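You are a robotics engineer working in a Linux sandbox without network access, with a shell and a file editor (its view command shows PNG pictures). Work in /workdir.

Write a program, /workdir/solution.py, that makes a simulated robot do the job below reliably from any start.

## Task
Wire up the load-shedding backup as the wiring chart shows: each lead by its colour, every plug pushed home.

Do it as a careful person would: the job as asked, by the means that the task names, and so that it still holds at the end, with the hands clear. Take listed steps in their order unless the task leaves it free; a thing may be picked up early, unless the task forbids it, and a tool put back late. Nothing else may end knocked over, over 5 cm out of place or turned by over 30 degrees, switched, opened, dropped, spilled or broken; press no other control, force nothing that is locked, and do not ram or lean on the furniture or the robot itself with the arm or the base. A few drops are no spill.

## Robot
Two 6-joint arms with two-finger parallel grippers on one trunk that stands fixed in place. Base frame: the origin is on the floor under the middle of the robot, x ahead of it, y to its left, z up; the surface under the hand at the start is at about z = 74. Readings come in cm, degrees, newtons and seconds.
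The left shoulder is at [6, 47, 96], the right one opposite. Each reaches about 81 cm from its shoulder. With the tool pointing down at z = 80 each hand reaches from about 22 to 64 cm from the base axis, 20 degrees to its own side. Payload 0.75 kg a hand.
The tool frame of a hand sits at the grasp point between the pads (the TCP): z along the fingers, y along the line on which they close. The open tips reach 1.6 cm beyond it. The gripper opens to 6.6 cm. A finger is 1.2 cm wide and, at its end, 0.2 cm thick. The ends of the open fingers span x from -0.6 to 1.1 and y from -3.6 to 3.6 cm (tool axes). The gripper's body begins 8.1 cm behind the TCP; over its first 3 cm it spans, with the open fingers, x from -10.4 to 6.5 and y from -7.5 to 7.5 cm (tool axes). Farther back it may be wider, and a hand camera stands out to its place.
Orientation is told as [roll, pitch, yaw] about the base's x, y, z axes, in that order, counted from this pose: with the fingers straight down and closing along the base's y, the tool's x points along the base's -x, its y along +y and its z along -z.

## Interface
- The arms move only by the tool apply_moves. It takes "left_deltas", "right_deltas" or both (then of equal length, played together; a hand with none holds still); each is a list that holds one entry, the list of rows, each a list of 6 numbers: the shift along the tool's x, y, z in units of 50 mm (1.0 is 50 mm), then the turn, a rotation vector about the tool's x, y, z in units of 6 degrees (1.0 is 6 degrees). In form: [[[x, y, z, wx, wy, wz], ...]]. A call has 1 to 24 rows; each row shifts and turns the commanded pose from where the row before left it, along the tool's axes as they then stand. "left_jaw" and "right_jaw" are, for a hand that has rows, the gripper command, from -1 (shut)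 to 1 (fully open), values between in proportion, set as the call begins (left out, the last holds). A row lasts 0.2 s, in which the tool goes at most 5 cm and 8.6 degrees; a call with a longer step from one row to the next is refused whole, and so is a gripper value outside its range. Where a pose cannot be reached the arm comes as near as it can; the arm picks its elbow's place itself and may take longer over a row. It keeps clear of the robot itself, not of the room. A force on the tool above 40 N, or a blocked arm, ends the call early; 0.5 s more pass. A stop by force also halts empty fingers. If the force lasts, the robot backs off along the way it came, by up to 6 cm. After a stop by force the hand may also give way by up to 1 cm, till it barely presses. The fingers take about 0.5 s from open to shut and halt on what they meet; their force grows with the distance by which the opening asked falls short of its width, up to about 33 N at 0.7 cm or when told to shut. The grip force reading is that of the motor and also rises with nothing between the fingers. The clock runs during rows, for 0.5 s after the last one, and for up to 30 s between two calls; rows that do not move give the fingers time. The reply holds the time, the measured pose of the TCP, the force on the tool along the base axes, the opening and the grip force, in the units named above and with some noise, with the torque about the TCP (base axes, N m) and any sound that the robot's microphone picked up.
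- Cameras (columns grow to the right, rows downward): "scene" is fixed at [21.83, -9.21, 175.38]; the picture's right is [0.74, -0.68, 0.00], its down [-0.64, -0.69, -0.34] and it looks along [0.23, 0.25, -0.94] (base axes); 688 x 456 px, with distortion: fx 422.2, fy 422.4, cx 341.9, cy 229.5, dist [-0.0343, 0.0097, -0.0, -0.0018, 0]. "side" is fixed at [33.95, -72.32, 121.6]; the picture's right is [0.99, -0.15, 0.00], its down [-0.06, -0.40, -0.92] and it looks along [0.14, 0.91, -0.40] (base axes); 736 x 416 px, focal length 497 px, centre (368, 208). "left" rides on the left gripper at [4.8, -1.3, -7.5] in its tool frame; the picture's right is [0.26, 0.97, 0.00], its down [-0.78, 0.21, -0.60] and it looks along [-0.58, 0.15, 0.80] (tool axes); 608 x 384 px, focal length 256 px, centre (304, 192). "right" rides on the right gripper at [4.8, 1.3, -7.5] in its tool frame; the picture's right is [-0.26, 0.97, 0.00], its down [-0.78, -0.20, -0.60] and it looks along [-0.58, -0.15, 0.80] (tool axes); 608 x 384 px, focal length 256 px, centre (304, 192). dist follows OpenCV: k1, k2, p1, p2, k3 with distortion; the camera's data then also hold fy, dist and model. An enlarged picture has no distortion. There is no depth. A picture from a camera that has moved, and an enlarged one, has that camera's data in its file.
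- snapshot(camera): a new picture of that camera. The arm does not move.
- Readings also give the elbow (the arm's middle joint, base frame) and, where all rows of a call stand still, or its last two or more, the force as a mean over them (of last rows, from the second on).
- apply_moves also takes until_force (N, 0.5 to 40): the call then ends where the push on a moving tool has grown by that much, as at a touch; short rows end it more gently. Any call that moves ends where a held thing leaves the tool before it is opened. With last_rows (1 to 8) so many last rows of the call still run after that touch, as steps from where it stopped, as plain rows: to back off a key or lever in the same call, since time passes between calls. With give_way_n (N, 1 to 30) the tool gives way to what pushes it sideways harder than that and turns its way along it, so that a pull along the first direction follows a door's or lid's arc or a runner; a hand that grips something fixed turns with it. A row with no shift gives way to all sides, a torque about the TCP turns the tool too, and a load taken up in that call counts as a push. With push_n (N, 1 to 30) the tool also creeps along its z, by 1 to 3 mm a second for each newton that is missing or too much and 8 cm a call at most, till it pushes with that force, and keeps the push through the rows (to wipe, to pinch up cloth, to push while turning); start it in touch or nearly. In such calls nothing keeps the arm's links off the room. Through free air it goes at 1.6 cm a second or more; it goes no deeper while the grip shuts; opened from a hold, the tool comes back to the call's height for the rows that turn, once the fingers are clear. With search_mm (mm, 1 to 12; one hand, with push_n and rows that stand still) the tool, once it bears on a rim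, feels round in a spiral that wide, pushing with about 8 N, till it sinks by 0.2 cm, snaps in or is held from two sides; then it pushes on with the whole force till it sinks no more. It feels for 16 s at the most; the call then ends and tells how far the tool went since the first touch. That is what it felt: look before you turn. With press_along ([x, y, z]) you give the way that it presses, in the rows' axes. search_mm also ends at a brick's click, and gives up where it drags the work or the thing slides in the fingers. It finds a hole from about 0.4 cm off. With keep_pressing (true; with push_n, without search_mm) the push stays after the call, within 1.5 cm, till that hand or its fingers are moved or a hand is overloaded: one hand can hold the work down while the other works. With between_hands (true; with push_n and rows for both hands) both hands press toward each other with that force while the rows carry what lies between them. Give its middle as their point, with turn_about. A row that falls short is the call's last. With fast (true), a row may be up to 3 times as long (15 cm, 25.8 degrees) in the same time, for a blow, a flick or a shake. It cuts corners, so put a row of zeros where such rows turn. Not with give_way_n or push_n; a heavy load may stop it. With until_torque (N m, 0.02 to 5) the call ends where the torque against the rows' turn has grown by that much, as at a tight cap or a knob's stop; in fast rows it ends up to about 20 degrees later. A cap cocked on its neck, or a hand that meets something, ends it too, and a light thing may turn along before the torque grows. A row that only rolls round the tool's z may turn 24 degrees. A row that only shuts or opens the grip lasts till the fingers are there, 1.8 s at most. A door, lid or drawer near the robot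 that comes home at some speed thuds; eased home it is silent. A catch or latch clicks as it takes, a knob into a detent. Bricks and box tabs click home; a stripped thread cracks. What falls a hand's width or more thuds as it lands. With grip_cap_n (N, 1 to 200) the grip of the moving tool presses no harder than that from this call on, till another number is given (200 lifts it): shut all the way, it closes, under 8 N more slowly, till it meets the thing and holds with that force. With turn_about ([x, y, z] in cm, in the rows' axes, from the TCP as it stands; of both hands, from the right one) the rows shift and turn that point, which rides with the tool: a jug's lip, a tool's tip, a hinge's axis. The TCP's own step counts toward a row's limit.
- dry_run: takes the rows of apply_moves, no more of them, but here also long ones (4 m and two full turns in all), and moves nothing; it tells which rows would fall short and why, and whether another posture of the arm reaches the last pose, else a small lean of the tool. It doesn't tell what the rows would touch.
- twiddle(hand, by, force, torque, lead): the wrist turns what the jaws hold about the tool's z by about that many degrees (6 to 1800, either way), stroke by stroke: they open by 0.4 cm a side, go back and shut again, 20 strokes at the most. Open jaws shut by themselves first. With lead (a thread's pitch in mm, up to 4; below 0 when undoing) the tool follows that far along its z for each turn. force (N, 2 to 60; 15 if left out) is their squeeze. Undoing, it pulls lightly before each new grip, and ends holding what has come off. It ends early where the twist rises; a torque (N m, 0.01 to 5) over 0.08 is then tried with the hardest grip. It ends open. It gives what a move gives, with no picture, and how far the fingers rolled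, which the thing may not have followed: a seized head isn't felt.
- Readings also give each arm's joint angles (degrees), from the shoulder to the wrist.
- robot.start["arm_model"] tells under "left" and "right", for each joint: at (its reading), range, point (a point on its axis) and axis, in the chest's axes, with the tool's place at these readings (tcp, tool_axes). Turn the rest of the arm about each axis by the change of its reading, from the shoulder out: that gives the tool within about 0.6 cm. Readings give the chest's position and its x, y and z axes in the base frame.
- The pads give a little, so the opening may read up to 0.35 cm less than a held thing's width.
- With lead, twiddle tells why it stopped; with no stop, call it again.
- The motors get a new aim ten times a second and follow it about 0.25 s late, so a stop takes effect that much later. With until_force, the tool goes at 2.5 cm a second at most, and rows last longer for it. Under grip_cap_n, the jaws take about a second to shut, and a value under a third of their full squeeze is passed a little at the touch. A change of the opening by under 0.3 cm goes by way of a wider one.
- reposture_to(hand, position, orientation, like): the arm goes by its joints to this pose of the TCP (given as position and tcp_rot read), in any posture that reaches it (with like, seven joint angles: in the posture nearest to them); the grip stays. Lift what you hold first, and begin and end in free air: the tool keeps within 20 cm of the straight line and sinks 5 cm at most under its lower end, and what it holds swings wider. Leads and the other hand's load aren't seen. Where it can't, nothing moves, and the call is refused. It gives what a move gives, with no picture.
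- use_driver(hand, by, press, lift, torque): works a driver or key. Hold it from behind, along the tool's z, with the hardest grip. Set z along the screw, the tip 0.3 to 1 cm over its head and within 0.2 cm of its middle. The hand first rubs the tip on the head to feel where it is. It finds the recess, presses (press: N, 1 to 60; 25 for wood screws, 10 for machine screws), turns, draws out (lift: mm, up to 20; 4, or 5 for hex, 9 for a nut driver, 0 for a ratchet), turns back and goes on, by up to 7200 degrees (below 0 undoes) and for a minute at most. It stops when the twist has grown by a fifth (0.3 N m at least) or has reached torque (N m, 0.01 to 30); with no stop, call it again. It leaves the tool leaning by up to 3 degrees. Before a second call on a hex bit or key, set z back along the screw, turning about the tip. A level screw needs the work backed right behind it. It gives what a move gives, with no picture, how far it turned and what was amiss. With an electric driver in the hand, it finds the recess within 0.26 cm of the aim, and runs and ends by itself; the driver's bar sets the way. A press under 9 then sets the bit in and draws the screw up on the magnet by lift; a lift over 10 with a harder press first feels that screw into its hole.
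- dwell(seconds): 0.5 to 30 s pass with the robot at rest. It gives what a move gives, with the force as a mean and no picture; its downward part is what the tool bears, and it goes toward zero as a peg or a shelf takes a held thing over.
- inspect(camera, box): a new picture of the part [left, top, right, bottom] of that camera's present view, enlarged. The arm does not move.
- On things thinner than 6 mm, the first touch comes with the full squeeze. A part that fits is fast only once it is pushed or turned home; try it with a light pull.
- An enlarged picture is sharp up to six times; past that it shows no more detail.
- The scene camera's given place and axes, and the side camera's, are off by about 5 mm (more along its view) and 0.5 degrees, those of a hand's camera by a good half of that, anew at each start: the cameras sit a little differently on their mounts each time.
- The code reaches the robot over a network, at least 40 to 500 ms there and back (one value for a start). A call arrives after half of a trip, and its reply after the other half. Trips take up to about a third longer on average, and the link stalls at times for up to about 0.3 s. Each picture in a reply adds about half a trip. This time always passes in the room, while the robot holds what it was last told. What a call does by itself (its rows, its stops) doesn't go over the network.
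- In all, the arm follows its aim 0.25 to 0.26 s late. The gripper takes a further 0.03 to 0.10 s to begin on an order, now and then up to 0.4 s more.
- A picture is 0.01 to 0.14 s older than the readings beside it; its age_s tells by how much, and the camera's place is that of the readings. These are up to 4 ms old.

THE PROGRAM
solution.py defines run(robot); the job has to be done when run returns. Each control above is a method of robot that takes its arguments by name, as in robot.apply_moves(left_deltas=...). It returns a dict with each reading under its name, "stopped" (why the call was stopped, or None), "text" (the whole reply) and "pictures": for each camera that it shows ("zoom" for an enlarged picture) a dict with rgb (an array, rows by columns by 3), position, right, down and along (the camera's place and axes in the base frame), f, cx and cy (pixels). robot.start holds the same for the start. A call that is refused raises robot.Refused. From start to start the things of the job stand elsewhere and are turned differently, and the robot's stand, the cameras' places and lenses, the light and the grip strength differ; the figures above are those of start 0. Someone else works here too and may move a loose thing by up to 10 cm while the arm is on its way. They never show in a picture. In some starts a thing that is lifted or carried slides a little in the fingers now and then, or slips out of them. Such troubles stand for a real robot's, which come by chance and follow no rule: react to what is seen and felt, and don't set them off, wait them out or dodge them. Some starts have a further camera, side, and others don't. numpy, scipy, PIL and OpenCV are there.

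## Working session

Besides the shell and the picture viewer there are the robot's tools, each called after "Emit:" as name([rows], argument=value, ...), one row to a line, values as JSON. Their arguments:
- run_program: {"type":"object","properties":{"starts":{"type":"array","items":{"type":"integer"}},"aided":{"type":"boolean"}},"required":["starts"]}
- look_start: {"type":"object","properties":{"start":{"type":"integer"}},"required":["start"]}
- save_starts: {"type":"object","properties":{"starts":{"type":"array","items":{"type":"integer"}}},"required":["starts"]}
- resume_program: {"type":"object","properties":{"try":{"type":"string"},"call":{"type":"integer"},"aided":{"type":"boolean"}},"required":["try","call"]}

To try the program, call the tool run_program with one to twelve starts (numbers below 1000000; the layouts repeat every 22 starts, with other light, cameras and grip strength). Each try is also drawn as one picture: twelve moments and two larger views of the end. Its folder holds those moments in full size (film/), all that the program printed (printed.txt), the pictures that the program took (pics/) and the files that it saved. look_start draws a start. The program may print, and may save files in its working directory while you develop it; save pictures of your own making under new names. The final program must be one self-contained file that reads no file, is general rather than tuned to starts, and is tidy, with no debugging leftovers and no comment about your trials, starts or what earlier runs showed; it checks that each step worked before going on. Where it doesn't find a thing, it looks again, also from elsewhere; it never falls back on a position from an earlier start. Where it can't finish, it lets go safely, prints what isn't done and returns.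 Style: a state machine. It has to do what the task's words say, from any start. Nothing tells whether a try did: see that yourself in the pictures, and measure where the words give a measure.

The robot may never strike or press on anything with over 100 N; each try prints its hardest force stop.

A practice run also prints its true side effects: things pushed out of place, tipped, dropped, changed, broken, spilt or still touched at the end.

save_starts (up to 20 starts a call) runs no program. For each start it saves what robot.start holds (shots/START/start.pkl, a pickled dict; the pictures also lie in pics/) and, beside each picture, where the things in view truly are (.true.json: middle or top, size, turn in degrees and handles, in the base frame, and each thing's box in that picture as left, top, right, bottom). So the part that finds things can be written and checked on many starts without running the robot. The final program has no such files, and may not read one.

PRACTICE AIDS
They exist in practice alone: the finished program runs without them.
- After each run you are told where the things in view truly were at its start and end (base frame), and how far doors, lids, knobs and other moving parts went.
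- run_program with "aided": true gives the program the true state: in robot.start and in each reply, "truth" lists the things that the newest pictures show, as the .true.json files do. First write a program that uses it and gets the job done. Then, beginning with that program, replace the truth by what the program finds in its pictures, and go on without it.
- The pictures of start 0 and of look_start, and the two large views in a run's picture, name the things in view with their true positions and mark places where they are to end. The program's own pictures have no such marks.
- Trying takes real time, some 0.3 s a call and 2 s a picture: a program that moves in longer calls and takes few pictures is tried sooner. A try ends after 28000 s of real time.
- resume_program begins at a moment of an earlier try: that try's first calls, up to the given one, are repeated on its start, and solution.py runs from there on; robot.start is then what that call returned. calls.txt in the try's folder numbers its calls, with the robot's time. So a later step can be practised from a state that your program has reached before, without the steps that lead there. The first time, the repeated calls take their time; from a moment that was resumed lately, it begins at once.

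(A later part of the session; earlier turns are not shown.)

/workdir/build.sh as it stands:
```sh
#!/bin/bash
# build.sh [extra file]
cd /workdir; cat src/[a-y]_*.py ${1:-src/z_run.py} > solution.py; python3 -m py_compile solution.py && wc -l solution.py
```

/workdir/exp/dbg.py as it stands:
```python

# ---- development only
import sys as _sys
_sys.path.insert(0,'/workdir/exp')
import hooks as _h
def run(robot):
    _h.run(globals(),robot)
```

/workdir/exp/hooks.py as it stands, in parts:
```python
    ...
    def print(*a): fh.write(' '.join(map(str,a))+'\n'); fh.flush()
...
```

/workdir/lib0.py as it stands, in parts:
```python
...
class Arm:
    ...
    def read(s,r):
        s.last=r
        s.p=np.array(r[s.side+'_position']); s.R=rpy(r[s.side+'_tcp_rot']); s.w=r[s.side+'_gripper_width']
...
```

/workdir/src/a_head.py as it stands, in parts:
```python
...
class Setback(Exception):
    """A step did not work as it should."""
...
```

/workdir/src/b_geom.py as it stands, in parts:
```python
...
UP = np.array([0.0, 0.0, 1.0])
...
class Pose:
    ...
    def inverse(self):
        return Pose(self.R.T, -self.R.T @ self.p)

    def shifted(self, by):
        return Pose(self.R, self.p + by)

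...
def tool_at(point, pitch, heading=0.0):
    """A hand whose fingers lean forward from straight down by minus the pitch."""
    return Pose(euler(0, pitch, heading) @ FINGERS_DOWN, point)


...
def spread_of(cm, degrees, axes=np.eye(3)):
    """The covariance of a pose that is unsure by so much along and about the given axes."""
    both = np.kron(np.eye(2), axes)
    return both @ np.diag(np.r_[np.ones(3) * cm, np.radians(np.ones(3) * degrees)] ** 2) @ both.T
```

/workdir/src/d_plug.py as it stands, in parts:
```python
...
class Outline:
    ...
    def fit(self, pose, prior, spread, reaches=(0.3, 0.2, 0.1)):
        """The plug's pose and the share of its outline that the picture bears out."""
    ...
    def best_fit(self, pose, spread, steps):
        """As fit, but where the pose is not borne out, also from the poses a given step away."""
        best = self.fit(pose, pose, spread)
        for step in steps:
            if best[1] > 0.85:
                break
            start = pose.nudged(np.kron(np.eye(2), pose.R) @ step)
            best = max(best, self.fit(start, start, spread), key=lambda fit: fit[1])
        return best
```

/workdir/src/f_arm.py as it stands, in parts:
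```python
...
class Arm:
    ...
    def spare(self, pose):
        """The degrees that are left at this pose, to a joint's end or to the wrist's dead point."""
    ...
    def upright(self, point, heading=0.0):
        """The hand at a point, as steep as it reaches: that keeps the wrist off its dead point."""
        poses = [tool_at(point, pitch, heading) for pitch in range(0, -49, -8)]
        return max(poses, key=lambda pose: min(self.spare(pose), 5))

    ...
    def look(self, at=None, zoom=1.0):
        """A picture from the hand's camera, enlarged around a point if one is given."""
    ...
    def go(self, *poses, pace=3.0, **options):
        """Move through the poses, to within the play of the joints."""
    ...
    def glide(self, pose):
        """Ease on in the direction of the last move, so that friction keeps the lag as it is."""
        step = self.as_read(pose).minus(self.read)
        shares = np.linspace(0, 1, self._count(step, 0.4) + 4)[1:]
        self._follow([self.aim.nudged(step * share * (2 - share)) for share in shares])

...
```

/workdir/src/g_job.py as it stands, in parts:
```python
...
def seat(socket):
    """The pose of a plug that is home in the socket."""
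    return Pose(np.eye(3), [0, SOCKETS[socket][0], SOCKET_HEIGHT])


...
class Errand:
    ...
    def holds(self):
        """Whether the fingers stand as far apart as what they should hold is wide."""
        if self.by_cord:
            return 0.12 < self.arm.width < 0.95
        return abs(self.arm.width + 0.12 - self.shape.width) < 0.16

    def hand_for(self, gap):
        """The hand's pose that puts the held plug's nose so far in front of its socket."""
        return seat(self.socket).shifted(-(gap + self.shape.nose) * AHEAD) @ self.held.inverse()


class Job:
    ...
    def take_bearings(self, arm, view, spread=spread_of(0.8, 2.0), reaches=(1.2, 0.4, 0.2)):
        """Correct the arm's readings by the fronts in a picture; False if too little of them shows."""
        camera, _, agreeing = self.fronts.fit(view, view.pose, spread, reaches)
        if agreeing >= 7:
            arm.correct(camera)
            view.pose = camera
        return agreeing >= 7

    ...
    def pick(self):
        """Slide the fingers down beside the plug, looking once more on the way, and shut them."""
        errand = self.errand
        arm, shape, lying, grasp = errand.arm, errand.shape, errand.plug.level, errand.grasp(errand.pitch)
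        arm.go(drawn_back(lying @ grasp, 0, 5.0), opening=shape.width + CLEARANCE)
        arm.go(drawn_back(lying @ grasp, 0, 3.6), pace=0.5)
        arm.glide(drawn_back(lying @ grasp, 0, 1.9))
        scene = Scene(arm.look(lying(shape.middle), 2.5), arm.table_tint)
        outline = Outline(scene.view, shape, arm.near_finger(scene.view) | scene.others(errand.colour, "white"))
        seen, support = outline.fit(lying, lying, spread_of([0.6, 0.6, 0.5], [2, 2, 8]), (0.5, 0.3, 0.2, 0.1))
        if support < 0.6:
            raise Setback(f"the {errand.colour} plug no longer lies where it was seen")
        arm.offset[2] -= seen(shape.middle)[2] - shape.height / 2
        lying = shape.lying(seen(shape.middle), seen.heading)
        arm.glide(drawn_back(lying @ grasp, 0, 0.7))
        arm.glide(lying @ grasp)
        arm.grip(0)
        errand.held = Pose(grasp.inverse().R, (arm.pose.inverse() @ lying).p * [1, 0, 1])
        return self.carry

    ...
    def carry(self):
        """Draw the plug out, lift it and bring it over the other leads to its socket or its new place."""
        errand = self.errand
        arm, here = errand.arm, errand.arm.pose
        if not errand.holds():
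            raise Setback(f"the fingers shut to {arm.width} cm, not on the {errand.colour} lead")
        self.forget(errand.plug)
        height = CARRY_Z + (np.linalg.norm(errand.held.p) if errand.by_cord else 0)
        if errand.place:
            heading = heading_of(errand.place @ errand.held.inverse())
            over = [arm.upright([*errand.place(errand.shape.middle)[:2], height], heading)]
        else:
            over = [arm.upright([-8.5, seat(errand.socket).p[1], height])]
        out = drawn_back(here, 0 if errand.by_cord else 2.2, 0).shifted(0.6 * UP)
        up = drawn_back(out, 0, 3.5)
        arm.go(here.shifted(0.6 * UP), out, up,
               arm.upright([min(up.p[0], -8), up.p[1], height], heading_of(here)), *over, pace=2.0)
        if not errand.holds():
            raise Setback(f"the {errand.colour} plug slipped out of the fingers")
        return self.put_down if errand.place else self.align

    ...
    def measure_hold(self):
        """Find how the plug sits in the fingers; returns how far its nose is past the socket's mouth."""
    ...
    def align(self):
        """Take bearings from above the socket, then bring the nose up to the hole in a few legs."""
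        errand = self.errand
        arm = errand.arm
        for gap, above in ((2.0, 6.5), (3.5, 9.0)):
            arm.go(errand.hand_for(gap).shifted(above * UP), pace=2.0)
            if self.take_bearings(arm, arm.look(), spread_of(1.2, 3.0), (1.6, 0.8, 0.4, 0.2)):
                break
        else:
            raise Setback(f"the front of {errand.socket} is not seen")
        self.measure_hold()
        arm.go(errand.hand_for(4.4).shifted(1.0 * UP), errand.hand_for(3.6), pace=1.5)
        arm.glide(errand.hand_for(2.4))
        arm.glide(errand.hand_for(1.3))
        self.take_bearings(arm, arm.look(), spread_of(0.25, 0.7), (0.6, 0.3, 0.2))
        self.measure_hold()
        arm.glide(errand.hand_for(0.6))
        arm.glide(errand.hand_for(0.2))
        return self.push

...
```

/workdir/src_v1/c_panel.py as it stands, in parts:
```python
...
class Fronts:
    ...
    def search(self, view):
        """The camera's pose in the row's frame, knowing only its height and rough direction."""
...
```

View /workdir/tmp/m.png

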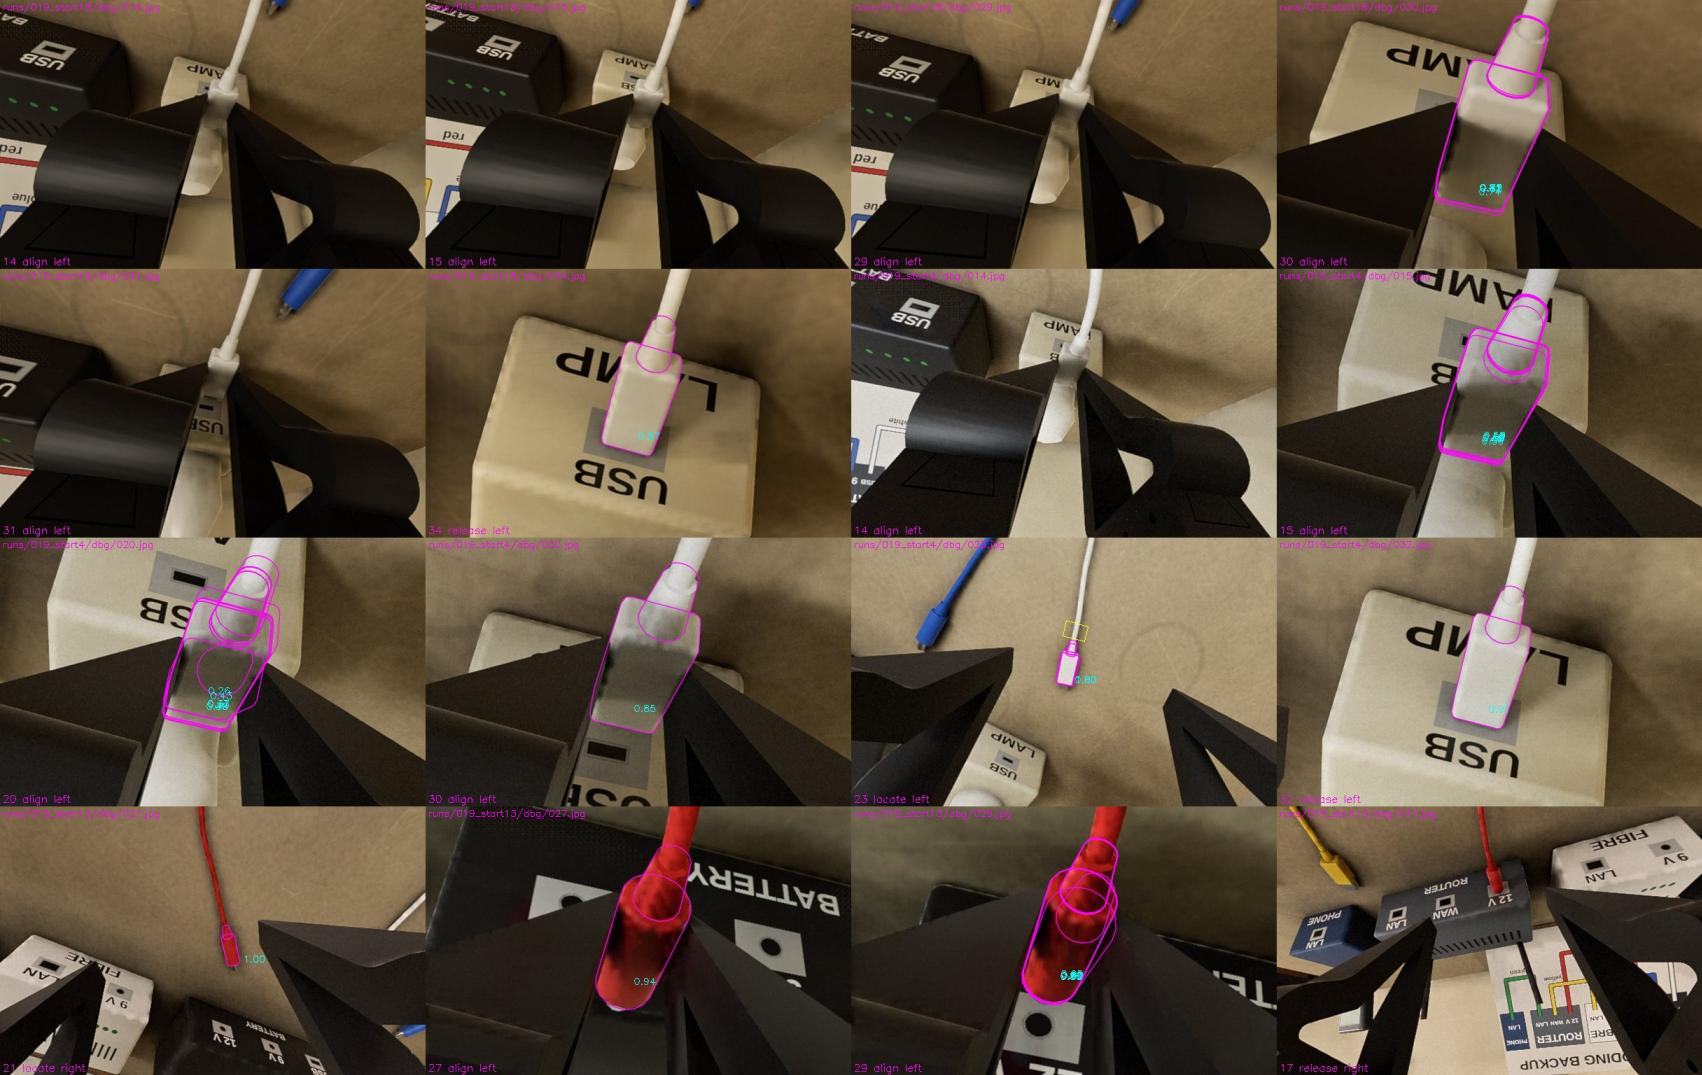

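```bash
cd /workdir && python3 - <<'E'
p='src/g_job.py'; s=open(p).read()
a=s.index("        for gap, above in ((2.0"); b=s.index("        arm.glide(errand.hand_for(0.6))")
s=s[:a]+'''        y = seat(errand.socket).p[1]
        for x, share, z in ((-6.0, 0.9, 11.0), (-8.0, 0.78, 13.0)):
            poses = [tool_at([x, share * y, z], pitch) for pitch in (-34, -30, -26, -22, -40)]
            arm.go(max(poses, key=lambda pose: min(arm.spare(pose), 4)), pace=2.0)
            if self.take_bearings(arm, arm.look(), spread_of(1.2, 3.0), (1.6, 0.8, 0.4, 0.2)):
                break
        else:
            raise Setback(f"the front of {errand.socket} is not seen")
        arm.go(errand.hand_for(4.4).shifted(3.0 * UP), errand.hand_for(4.6), errand.hand_for(3.6), pace=1.5)
        self.measure_hold()
        arm.glide(errand.hand_for(2.4))
        arm.glide(errand.hand_for(1.3))
        self.take_bearings(arm, arm.look(), spread_of(0.3, 1.0), (0.8, 0.4, 0.2))
        self.measure_hold()
'''+s[b:]
s=s.replace('''        if support < 0.6:
            raise Setback(f"the {errand.colour} plug is not seen between the fingers")
        errand.held = arm.pose.inverse() @ pose
''','''        if not errand.holds():
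            raise Setback(f"the {errand.colour} plug is no longer between the fingers")
        if support < 0.65:
            pose = expected
        errand.held = arm.pose.inverse() @ pose
''')
s=s.replace("over = [arm.upright([-8.5, seat(errand.socket).p[1], height])]","over = [arm.upright([-8.5, 0.9 * seat(errand.socket).p[1], height])]")
open(p,'w').write(s)
p='src/d_plug.py'; s=open(p).read()
s=s.replace("if best[1] > 0.85:","if best[1] > 0.8:").replace("best = max(best, self.fit(start, start, spread), key=lambda fit: fit[1])","trial = self.fit(start, start, spread)\n            best = trial if trial[1] > best[1] + 0.08 else best")
open(p,'w').write(s)
E
./build.sh exp/dbg.py; cat > tmp/sum.py <<'E'
import sys,glob,re
for f in sorted(glob.glob(f'/workdir/runs/{sys.argv[1]}_start*/trace.txt'),key=lambda f:int(re.search(r'start(\d+)',f)[1])):
    L=open(f).read().split('\n'); n=lambda k:sum(k in l for l in L)
    print('#',f.split('/')[-2],L[-2],'| snaps',n('SNAP'),'shifts',sum('SHIFT' in l and 'pick_cord' not in l for l in L),'cords',n(' pick_cord'),'surveys',n('-- survey'))
    ctx=''
    for l in L:
        if l.startswith('=='): ctx=l[3:].split(' at')[0]+' t'+l.split(' t ')[1].split()[0]
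        if any(k in l for k in('Setback','!!','miss','not home','nowhere','Trace','Error','TMAX','Not done')) or ('press' in l and 'SNAP' not in l and '(2,)' not in l): print('   ',ctx,'|',l.strip()[:int(sys.argv[2]) if len(sys.argv)>2 else 150])
E
```

```text
1449 solution.py
```

Emit:
run_program(starts=[0,1,2,3,4,5,6,12,14,18])

```text
start 0: the program ran to its end; ended at 1140 s after 635 calls; force stops 1, the hardest at 40 N; side effects: none; picture: runs/020_start0/film.png
truly, at the start (base frame, cm): blue lead middle [36.6, 37.5, 74.2]; blue plug middle [47.6, 43.4, 74.6], turned -83.0 degrees; blue plug middle [48.7, 34.3, 74.6], turned -83.0 degrees; white lead middle [35.6, 20.7, 74.2]; white plug middle [44.6, 27.9, 74.4], turned -81.0 degrees; white plug middle [48.9, 19.3, 74.5], turned -75.0 degrees; red lead middle [29.7, 18.4, 74.3]; red plug middle [40.6, 23.7, 74.6], turned -85.0 degrees; red plug middle [41.7, 16.6, 74.6], turned -77.0 degrees; green lead middle [38.1, -7.3, 74.3]; green plug middle [49.1, -1.1, 74.6], turned -82.0 degrees; green plug middle [50.4, -10.2, 74.6], turned -82.0 degrees; yellow lead middle [36.9, -12.3, 74.3]; yellow plug middle [48.2, -6.5, 74.6], turned -84.0 degrees; yellow plug middle [49.1, -15.6, 74.6], turned -84.0 degrees
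truly, at the end (base frame, cm): blue lead middle [38.9, 25.7, 74.5]; blue plug middle [47.6, 41.1, 74.6], turned -37.0 degrees; blue plug middle [48.2, 11.6, 74.7], turned -125.0 degrees; white lead middle [35.5, 20.7, 74.2]; white plug middle [44.1, 28.6, 74.4], turned -71.0 degrees; white plug middle [48.9, 19.4, 74.5], turned -82.0 degrees; red lead middle [47.9, 9.5, 75.9]; red plug middle [57.6, 22.5, 77.8], turned -90.0 degrees; red plug middle [57.6, -3.5, 77.8], turned -91.0 degrees; green lead middle [46.2, -21.2, 76.0]; green plug middle [57.8, -15.5, 77.8], turned -90.0 degrees; green plug middle [57.8, -27.0, 77.8], turned -90.0 degrees; yellow lead middle [46.5, -1.1, 75.8]; yellow plug middle [57.8, 6.0, 77.8], turned -90.0 degrees; yellow plug middle [57.8, -9.5, 77.8], turned -90.0 degrees

start 1: the program ran to its end; ended at 1119 s after 695 calls; force stops 0; side effects: none; picture: runs/020_start1/film.png
truly, at the start (base frame, cm): blue lead middle [27.7, 15.0, 74.3]; blue plug middle [39.9, 17.2, 74.6], turned -100.0 degrees; blue plug middle [38.4, 8.9, 74.6], turned -101.0 degrees; white lead middle [34.7, 11.4, 74.2]; white plug middle [47.3, 12.5, 74.4], turned -106.0 degrees; white plug middle [44.2, 3.9, 74.5], turned -104.0 degrees; red lead middle [31.5, -3.6, 74.2]; red plug middle [44.0, -2.9, 74.6], turned -108.0 degrees; red plug middle [41.1, -11.6, 74.6], turned -108.0 degrees; green lead middle [32.3, -18.9, 74.3]; green plug middle [44.9, -18.6, 74.6], turned -110.0 degrees; green plug middle [41.8, -27.2, 74.6], turned -110.0 degrees; yellow lead middle [33.9, -40.1, 74.3]; yellow plug middle [45.7, -35.4, 74.6], turned -90.0 degrees; yellow plug middle [45.7, -44.6, 74.6], turned -90.0 degrees
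truly, at the end (base frame, cm): blue lead middle [42.0, 2.6, 75.7]; blue plug middle [52.6, 8.6, 77.7], turned -93.0 degrees; blue plug middle [52.5, -7.9, 77.8], turned -92.0 degrees; white lead middle [41.4, 18.2, 75.2]; white plug middle [52.5, 26.5, 77.8], turned -90.0 degrees; white plug middle [50.7, 6.0, 74.8], turned -141.0 degrees; red lead middle [41.2, -17.4, 75.5]; red plug middle [46.9, -1.9, 75.1], turned -66.0 degrees; red plug middle [52.6, -23.5, 77.8], turned -89.0 degrees; green lead middle [44.8, -35.4, 76.2]; green plug middle [52.8, -35.4, 77.8], turned -90.0 degrees; green plug middle [52.8, -47.0, 77.8], turned -90.0 degrees; yellow lead middle [41.5, -21.9, 75.9]; yellow plug middle [52.8, -14.0, 77.8], turned -89.0 degrees; yellow plug middle [52.8, -29.5, 77.8], turned -90.0 degrees

start 2: the program ran to its end; ended at 1023 s after 695 calls; force stops 0; side effects: none; picture: runs/020_start2/film.png
truly, at the start (base frame, cm): blue lead middle [31.6, 32.7, 74.4]; blue plug middle [44.4, 34.4, 74.6], turned -106.0 degrees; blue plug middle [40.2, 22.2, 74.6], turned -124.0 degrees; white lead middle [34.7, 21.9, 74.2]; white plug middle [44.3, 30.4, 74.4], turned -70.0 degrees; white plug middle [46.7, 20.9, 74.5], turned -72.0 degrees; red lead middle [34.6, -3.5, 74.2]; red plug middle [41.0, 7.3, 74.6], turned -52.0 degrees; red plug middle [46.6, 0.0, 74.6], turned -52.0 degrees; green lead middle [30.6, -16.3, 74.3]; green plug middle [42.2, -11.2, 74.6], turned -87.0 degrees; green plug middle [42.6, -20.4, 74.6], turned -87.0 degrees; yellow lead middle [31.8, -29.6, 74.3]; yellow plug middle [43.5, -24.6, 74.6], turned -88.0 degrees; yellow plug middle [43.7, -33.8, 74.6], turned -88.0 degrees
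truly, at the end (base frame, cm): blue lead middle [33.1, 31.8, 74.3]; blue plug middle [44.9, 35.0, 74.6], turned -91.0 degrees; blue plug middle [44.4, 25.8, 74.6], turned -106.0 degrees; white lead middle [32.8, 34.5, 74.4]; white plug middle [43.0, 46.5, 74.4], turned -49.0 degrees; white plug middle [43.4, 28.9, 74.6], turned -79.0 degrees; red lead middle [42.9, -0.6, 75.8]; red plug middle [52.6, 12.5, 77.7], turned -90.0 degrees; red plug middle [52.6, -13.5, 77.8], turned -90.0 degrees; green lead middle [38.5, -25.6, 75.2]; green plug middle [42.1, -9.7, 75.0], turned -82.0 degrees; green plug middle [52.8, -37.0, 77.8], turned -90.0 degrees; yellow lead middle [41.6, -12.5, 76.9]; yellow plug middle [52.8, -4.0, 77.8], turned 90.0 degrees; yellow plug middle [52.8, -19.5, 77.8], turned -90.0 degrees

start 3: the program ran to its end; ended at 859 s after 581 calls; force stops 0; side effects: none; picture: runs/020_start3/film.png
truly, at the start (base frame, cm): blue lead middle [34.1, 30.7, 74.2]; blue plug middle [45.2, 35.7, 74.6], turned -93.0 degrees; blue plug middle [46.3, 26.0, 74.6], turned -92.0 degrees; white lead middle [33.9, 29.0, 74.4]; white plug middle [46.6, 30.3, 74.4], turned -104.0 degrees; white plug middle [43.3, 21.4, 74.5], turned -101.0 degrees; red lead middle [31.0, 14.5, 74.2]; red plug middle [43.5, 14.1, 74.6], turned -114.0 degrees; red plug middle [39.8, 5.6, 74.6], turned -114.0 degrees; green lead middle [37.6, -9.8, 74.3]; green plug middle [48.7, -3.8, 74.6], turned -83.0 degrees; green plug middle [49.8, -13.0, 74.6], turned -83.0 degrees; yellow lead middle [29.2, -18.6, 74.3]; yellow plug middle [41.8, -18.4, 74.6], turned -111.0 degrees; yellow plug middle [38.6, -27.1, 74.6], turned -111.0 degrees
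truly, at the end (base frame, cm): blue lead middle [42.0, 22.4, 76.4]; blue plug middle [52.5, 12.1, 77.8], turned 87.0 degrees; blue plug middle [52.5, 28.5, 77.8], turned 91.0 degrees; white lead middle [38.2, 31.1, 74.7]; white plug middle [45.1, 40.2, 74.4], turned 85.0 degrees; white plug middle [43.2, 23.3, 74.5], turned 25.0 degrees; red lead middle [42.9, 9.5, 75.8]; red plug middle [52.6, 22.5, 77.8], turned -90.0 degrees; red plug middle [52.6, -3.5, 77.8], turned -90.0 degrees; green lead middle [41.5, -19.7, 75.8]; green plug middle [52.8, -15.5, 77.8], turned -90.0 degrees; green plug middle [52.8, -27.0, 77.8], turned -90.0 degrees; yellow lead middle [42.8, -5.3, 76.0]; yellow plug middle [52.8, 6.0, 77.8], turned -90.0 degrees; yellow plug middle [52.8, -9.5, 77.8], turned -90.0 degrees

start 4: the program ran to its end; ended at 1140 s after 686 calls; force stops 0; side effects: none; picture: runs/020_start4/film.png
truly, at the start (base frame, cm): blue lead middle [36.0, 23.6, 74.3]; blue plug middle [48.2, 26.1, 74.6], turned -97.0 degrees; blue plug middle [46.7, 17.1, 74.6], turned -103.0 degrees; white lead middle [36.3, 18.7, 74.2]; white plug middle [48.7, 21.1, 74.4], turned -101.0 degrees; white plug middle [46.4, 12.1, 74.5], turned -98.0 degrees; red lead middle [26.8, 9.8, 74.3]; red plug middle [36.7, 17.8, 74.7], turned -75.0 degrees; red plug middle [39.4, 7.6, 74.6], turned -76.0 degrees; green lead middle [25.6, -6.8, 74.2]; green plug middle [38.1, -8.7, 74.6], turned -120.0 degrees; green plug middle [33.5, -16.7, 74.6], turned -120.0 degrees; yellow lead middle [33.6, -24.1, 74.3]; yellow plug middle [46.2, -25.9, 74.6], turned -119.0 degrees; yellow plug middle [41.6, -33.9, 74.6], turned -119.0 degrees
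truly, at the end (base frame, cm): blue lead middle [42.8, 12.7, 76.2]; blue plug middle [52.6, 18.5, 77.8], turned -90.0 degrees; blue plug middle [52.6, 2.0, 77.9], turned -89.0 degrees; white lead middle [44.8, 24.6, 76.5]; white plug middle [52.5, 36.5, 77.8], turned -90.0 degrees; white plug middle [52.6, 24.5, 77.8], turned -90.0 degrees; red lead middle [31.3, -19.7, 74.6]; red plug middle [42.3, -5.7, 74.6], turned -69.0 degrees; red plug middle [38.8, -33.9, 75.0], turned -102.0 degrees; green lead middle [38.6, -27.7, 75.1]; green plug middle [39.9, -9.4, 74.6], turned -17.0 degrees; green plug middle [52.8, -37.0, 77.8], turned -90.0 degrees; yellow lead middle [35.5, -28.2, 74.3]; yellow plug middle [47.7, -25.2, 74.7], turned -101.0 degrees; yellow plug middle [44.8, -39.3, 74.6], turned -128.0 degrees

start 5: the program ran to its end; ended at 807 s after 513 calls; force stops 0; side effects: none; picture: runs/020_start5/film.png
truly, at the start (base frame, cm): blue lead middle [38.2, 24.4, 74.2]; blue plug middle [49.0, 30.7, 74.6], turned -82.0 degrees; blue plug middle [50.4, 21.6, 74.6], turned -82.0 degrees; white lead middle [35.1, 6.5, 74.2]; white plug middle [47.0, 9.8, 74.4], turned -96.0 degrees; white plug middle [46.1, 0.7, 74.5], turned -96.0 degrees; red lead middle [33.8, -12.7, 74.6]; red plug middle [45.1, -8.6, 74.6], turned -88.0 degrees; red plug middle [45.5, -17.8, 74.6], turned -88.0 degrees; green lead middle [29.1, -26.1, 74.3]; green plug middle [38.6, -17.8, 74.6], turned -71.0 degrees; green plug middle [41.7, -26.5, 74.6], turned -71.0 degrees; yellow lead middle [29.5, -38.1, 74.3]; yellow plug middle [42.1, -38.7, 74.6], turned -114.0 degrees; yellow plug middle [38.4, -47.1, 74.6], turned -114.0 degrees
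truly, at the end (base frame, cm): blue lead middle [43.0, 4.2, 76.7]; blue plug middle [52.6, 8.5, 77.8], turned -90.0 degrees; blue plug middle [52.6, -8.0, 77.8], turned -90.0 degrees; white lead middle [43.5, 14.4, 76.4]; white plug middle [52.2, 25.8, 77.6], turned -69.0 degrees; white plug middle [52.6, 14.5, 77.8], turned -90.0 degrees; red lead middle [43.1, -10.1, 76.0]; red plug middle [52.6, 2.5, 77.8], turned -90.0 degrees; red plug middle [52.6, -23.5, 77.8], turned -91.0 degrees; green lead middle [41.5, -40.2, 75.7]; green plug middle [52.8, -35.5, 77.8], turned -90.0 degrees; green plug middle [52.8, -47.0, 77.8], turned -90.0 degrees; yellow lead middle [43.2, -25.7, 76.6]; yellow plug middle [52.8, -14.0, 77.8], turned -90.0 degrees; yellow plug middle [52.8, -29.5, 77.8], turned -90.0 degrees

start 6: the program ran to its end; ended at 1125 s after 629 calls; force stops 2, the hardest at 90 N; side effects: none; picture: runs/020_start6/film.png
truly, at the start (base frame, cm): blue lead middle [37.4, 47.6, 74.2]; blue plug middle [49.9, 47.4, 74.6], turned -112.0 degrees; blue plug middle [46.4, 38.9, 74.6], turned -112.0 degrees; white lead middle [33.1, 24.2, 74.2]; white plug middle [45.2, 26.4, 74.4], turned -102.0 degrees; white plug middle [43.5, 17.3, 74.5], turned -102.0 degrees; red lead middle [35.0, 8.5, 74.4]; red plug middle [47.0, 12.2, 74.6], turned -98.0 degrees; red plug middle [45.8, 3.1, 74.6], turned -98.0 degrees; green lead middle [25.9, -3.6, 74.2]; green plug middle [35.8, 4.2, 74.6], turned -73.0 degrees; green plug middle [38.5, -4.7, 74.6], turned -73.0 degrees; yellow lead middle [27.3, -31.9, 74.2]; yellow plug middle [34.9, -21.8, 74.6], turned -58.0 degrees; yellow plug middle [39.8, -29.6, 74.6], turned -58.0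 degrees
truly, at the end (base frame, cm): blue lead middle [41.3, 16.6, 75.3]; blue plug middle [50.5, 23.9, 74.6], turned -135.0 degrees; blue plug middle [52.6, 7.0, 77.8], turned -91.0 degrees; white lead middle [47.1, 32.5, 75.7]; white plug middle [41.6, 46.1, 74.8], turned 10.0 degrees; white plug middle [36.8, 22.8, 74.5], turned -73.0 degrees; red lead middle [34.6, 7.5, 74.4]; red plug middle [47.0, 12.1, 74.6], turned -85.0 degrees; red plug middle [45.0, 4.1, 74.6], turned -90.0 degrees; green lead middle [24.7, -3.7, 74.1]; green plug middle [35.2, 5.4, 74.6], turned -70.0 degrees; green plug middle [37.1, -8.7, 74.6], turned -88.0 degrees; yellow lead middle [27.3, -32.6, 74.3]; yellow plug middle [33.8, -22.0, 75.0], turned -48.0 degrees; yellow plug middle [39.8, -29.6, 74.6], turned -54.0 degrees

start 12: the program ran to its end; ended at 968 s after 571 calls; force stops 0; side effects: none; picture: runs/020_start12/film.png
truly, at the start (base frame, cm): blue lead middle [29.8, 33.3, 74.2]; blue plug middle [42.1, 31.2, 74.6], turned -121.0 degrees; blue plug middle [37.3, 23.3, 74.6], turned -121.0 degrees; white lead middle [33.6, 13.8, 74.2]; white plug middle [44.0, 20.5, 74.4], turned -79.0 degrees; white plug middle [45.8, 11.5, 74.5], turned -79.0 degrees; red lead middle [37.1, 0.1, 74.2]; red plug middle [48.7, 4.7, 74.6], turned -89.0 degrees; red plug middle [48.8, -4.5, 74.6], turned -89.0 degrees; green lead middle [32.4, -11.9, 74.3]; green plug middle [40.3, -1.8, 74.7], turned -59.0 degrees; green plug middle [45.0, -10.3, 74.6], turned -61.0 degrees; yellow lead middle [34.3, -25.8, 74.3]; yellow plug middle [46.9, -26.3, 74.6], turned -114.0 degrees; yellow plug middle [43.2, -34.7, 74.6], turned -114.0 degrees
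truly, at the end (base frame, cm): blue lead middle [29.8, 32.9, 74.2]; blue plug middle [42.1, 31.2, 74.6], turned -121.0 degrees; blue plug middle [37.3, 22.6, 74.6], turned -120.0 degrees; white lead middle [33.4, 18.6, 74.4]; white plug middle [43.3, 24.3, 74.4], turned -97.0 degrees; white plug middle [46.2, 11.7, 74.5], turned -103.0 degrees; red lead middle [34.6, -4.1, 74.2]; red plug middle [44.3, 1.2, 74.6], turned -86.0 degrees; red plug middle [47.6, -5.4, 74.6], turned -83.0 degrees; green lead middle [43.0, -26.8, 76.4]; green plug middle [52.8, -25.5, 77.8], turned -90.0 degrees; green plug middle [52.8, -37.0, 77.8], turned -90.0 degrees; yellow lead middle [41.6, -12.4, 75.7]; yellow plug middle [52.8, -3.9, 77.8], turned -90.0 degrees; yellow plug middle [52.8, -19.5, 77.8], turned -90.0 degrees

start 14: the program ran to its end; ended at 1127 s after 707 calls; force stops 1, the hardest at 40 N; side effects: none; picture: runs/020_start14/film.png
truly, at the start (base frame, cm): blue lead middle [29.1, 36.8, 74.2]; blue plug middle [41.6, 36.8, 74.6], turned -111.0 degrees; blue plug middle [38.3, 28.2, 74.6], turned -111.0 degrees; white lead middle [27.2, 19.7, 74.2]; white plug middle [39.4, 21.2, 74.4], turned -103.0 degrees; white plug middle [37.5, 13.1, 74.5], turned -104.0 degrees; red lead middle [31.9, 7.4, 74.2]; red plug middle [44.0, 4.4, 74.6], turned -126.0 degrees; red plug middle [38.6, -3.1, 74.6], turned -126.0 degrees; green lead middle [29.4, -14.7, 74.3]; green plug middle [40.1, -8.2, 74.6], turned -79.0 degrees; green plug middle [42.0, -17.2, 74.6], turned -80.0 degrees; yellow lead middle [27.6, -26.2, 74.3]; yellow plug middle [40.4, -25.6, 74.6], turned -110.0 degrees; yellow plug middle [37.2, -34.3, 74.6], turned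 -110.0 degrees; wiring chart middle [73.8, 8.0, 87.3], turned -94.0 degrees
truly, at the end (base frame, cm): blue lead middle [36.7, 10.6, 75.6]; blue plug middle [47.6, 18.5, 77.8], turned -90.0 degrees; blue plug middle [47.6, 2.0, 77.8], turned -90.0 degrees; white lead middle [33.7, 30.9, 75.4]; white plug middle [47.5, 36.5, 77.8], turned -90.0 degrees; white plug middle [39.6, 17.5, 76.5], turned -128.0 degrees; red lead middle [36.2, -1.9, 75.1]; red plug middle [41.4, 15.6, 74.8], turned -19.0 degrees; red plug middle [47.6, -13.5, 77.8], turned -90.0 degrees; green lead middle [29.5, -21.2, 74.3]; green plug middle [40.2, -8.5, 74.6], turned -47.0 degrees; green plug middle [39.8, -29.7, 74.6], turned -93.0 degrees; yellow lead middle [36.5, -11.7, 75.8]; yellow plug middle [47.8, -4.0, 77.8], turned -90.0 degrees; yellow plug middle [47.8, -19.5, 77.8], turned -90.0 degrees

start 18: the program ran to its end; ended at 1109 s after 772 calls; force stops 0; side effects: none; picture: runs/020_start18/film.png
truly, at the start (base frame, cm): blue lead middle [28.8, 47.9, 74.2]; blue plug middle [41.2, 49.8, 74.6], turned -103.0 degrees; blue plug middle [39.1, 40.8, 74.6], turned -103.0 degrees; white lead middle [27.3, 33.4, 74.2]; white plug middle [39.6, 32.2, 74.4], turned -117.0 degrees; white plug middle [35.5, 24.0, 74.5], turned -117.0 degrees; red lead middle [27.3, 7.9, 74.2]; red plug middle [35.6, 17.2, 74.6], turned -64.0 degrees; red plug middle [39.7, 9.0, 74.6], turned -64.0 degrees; green lead middle [30.7, -11.2, 74.3]; green plug middle [37.7, -0.7, 74.6], turned -55.0 degrees; green plug middle [43.0, -8.2, 74.6], turned -55.0 degrees; yellow lead middle [31.9, -32.4, 74.3]; yellow plug middle [38.3, -21.5, 74.6], turned -52.0 degrees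; yellow plug middle [44.0, -28.7, 74.6], turned -52.0 degrees
truly, at the end (base frame, cm): blue lead middle [40.6, 17.6, 75.3]; blue plug middle [47.6, 28.5, 77.8], turned -90.0 degrees; blue plug middle [48.1, 20.1, 74.6], turned 12.0 degrees; white lead middle [28.6, 34.5, 74.2]; white plug middle [39.7, 38.2, 74.4], turned -98.0 degrees; white plug middle [40.3, 28.2, 74.5], turned -104.0 degrees; red lead middle [38.1, 8.8, 75.6]; red plug middle [47.6, 22.5, 77.9], turned -90.0 degrees; red plug middle [47.6, -3.5, 77.8], turned -90.0 degrees; green lead middle [36.3, -21.4, 75.8]; green plug middle [47.8, -15.5, 77.8], turned -90.0 degrees; green plug middle [47.8, -27.0, 77.7], turned -90.0 degrees; yellow lead middle [30.4, -16.1, 74.4]; yellow plug middle [37.4, 2.1, 74.9], turned -23.0 degrees; yellow plug middle [38.3, -32.3, 74.7], turned -116.0 degrees
```

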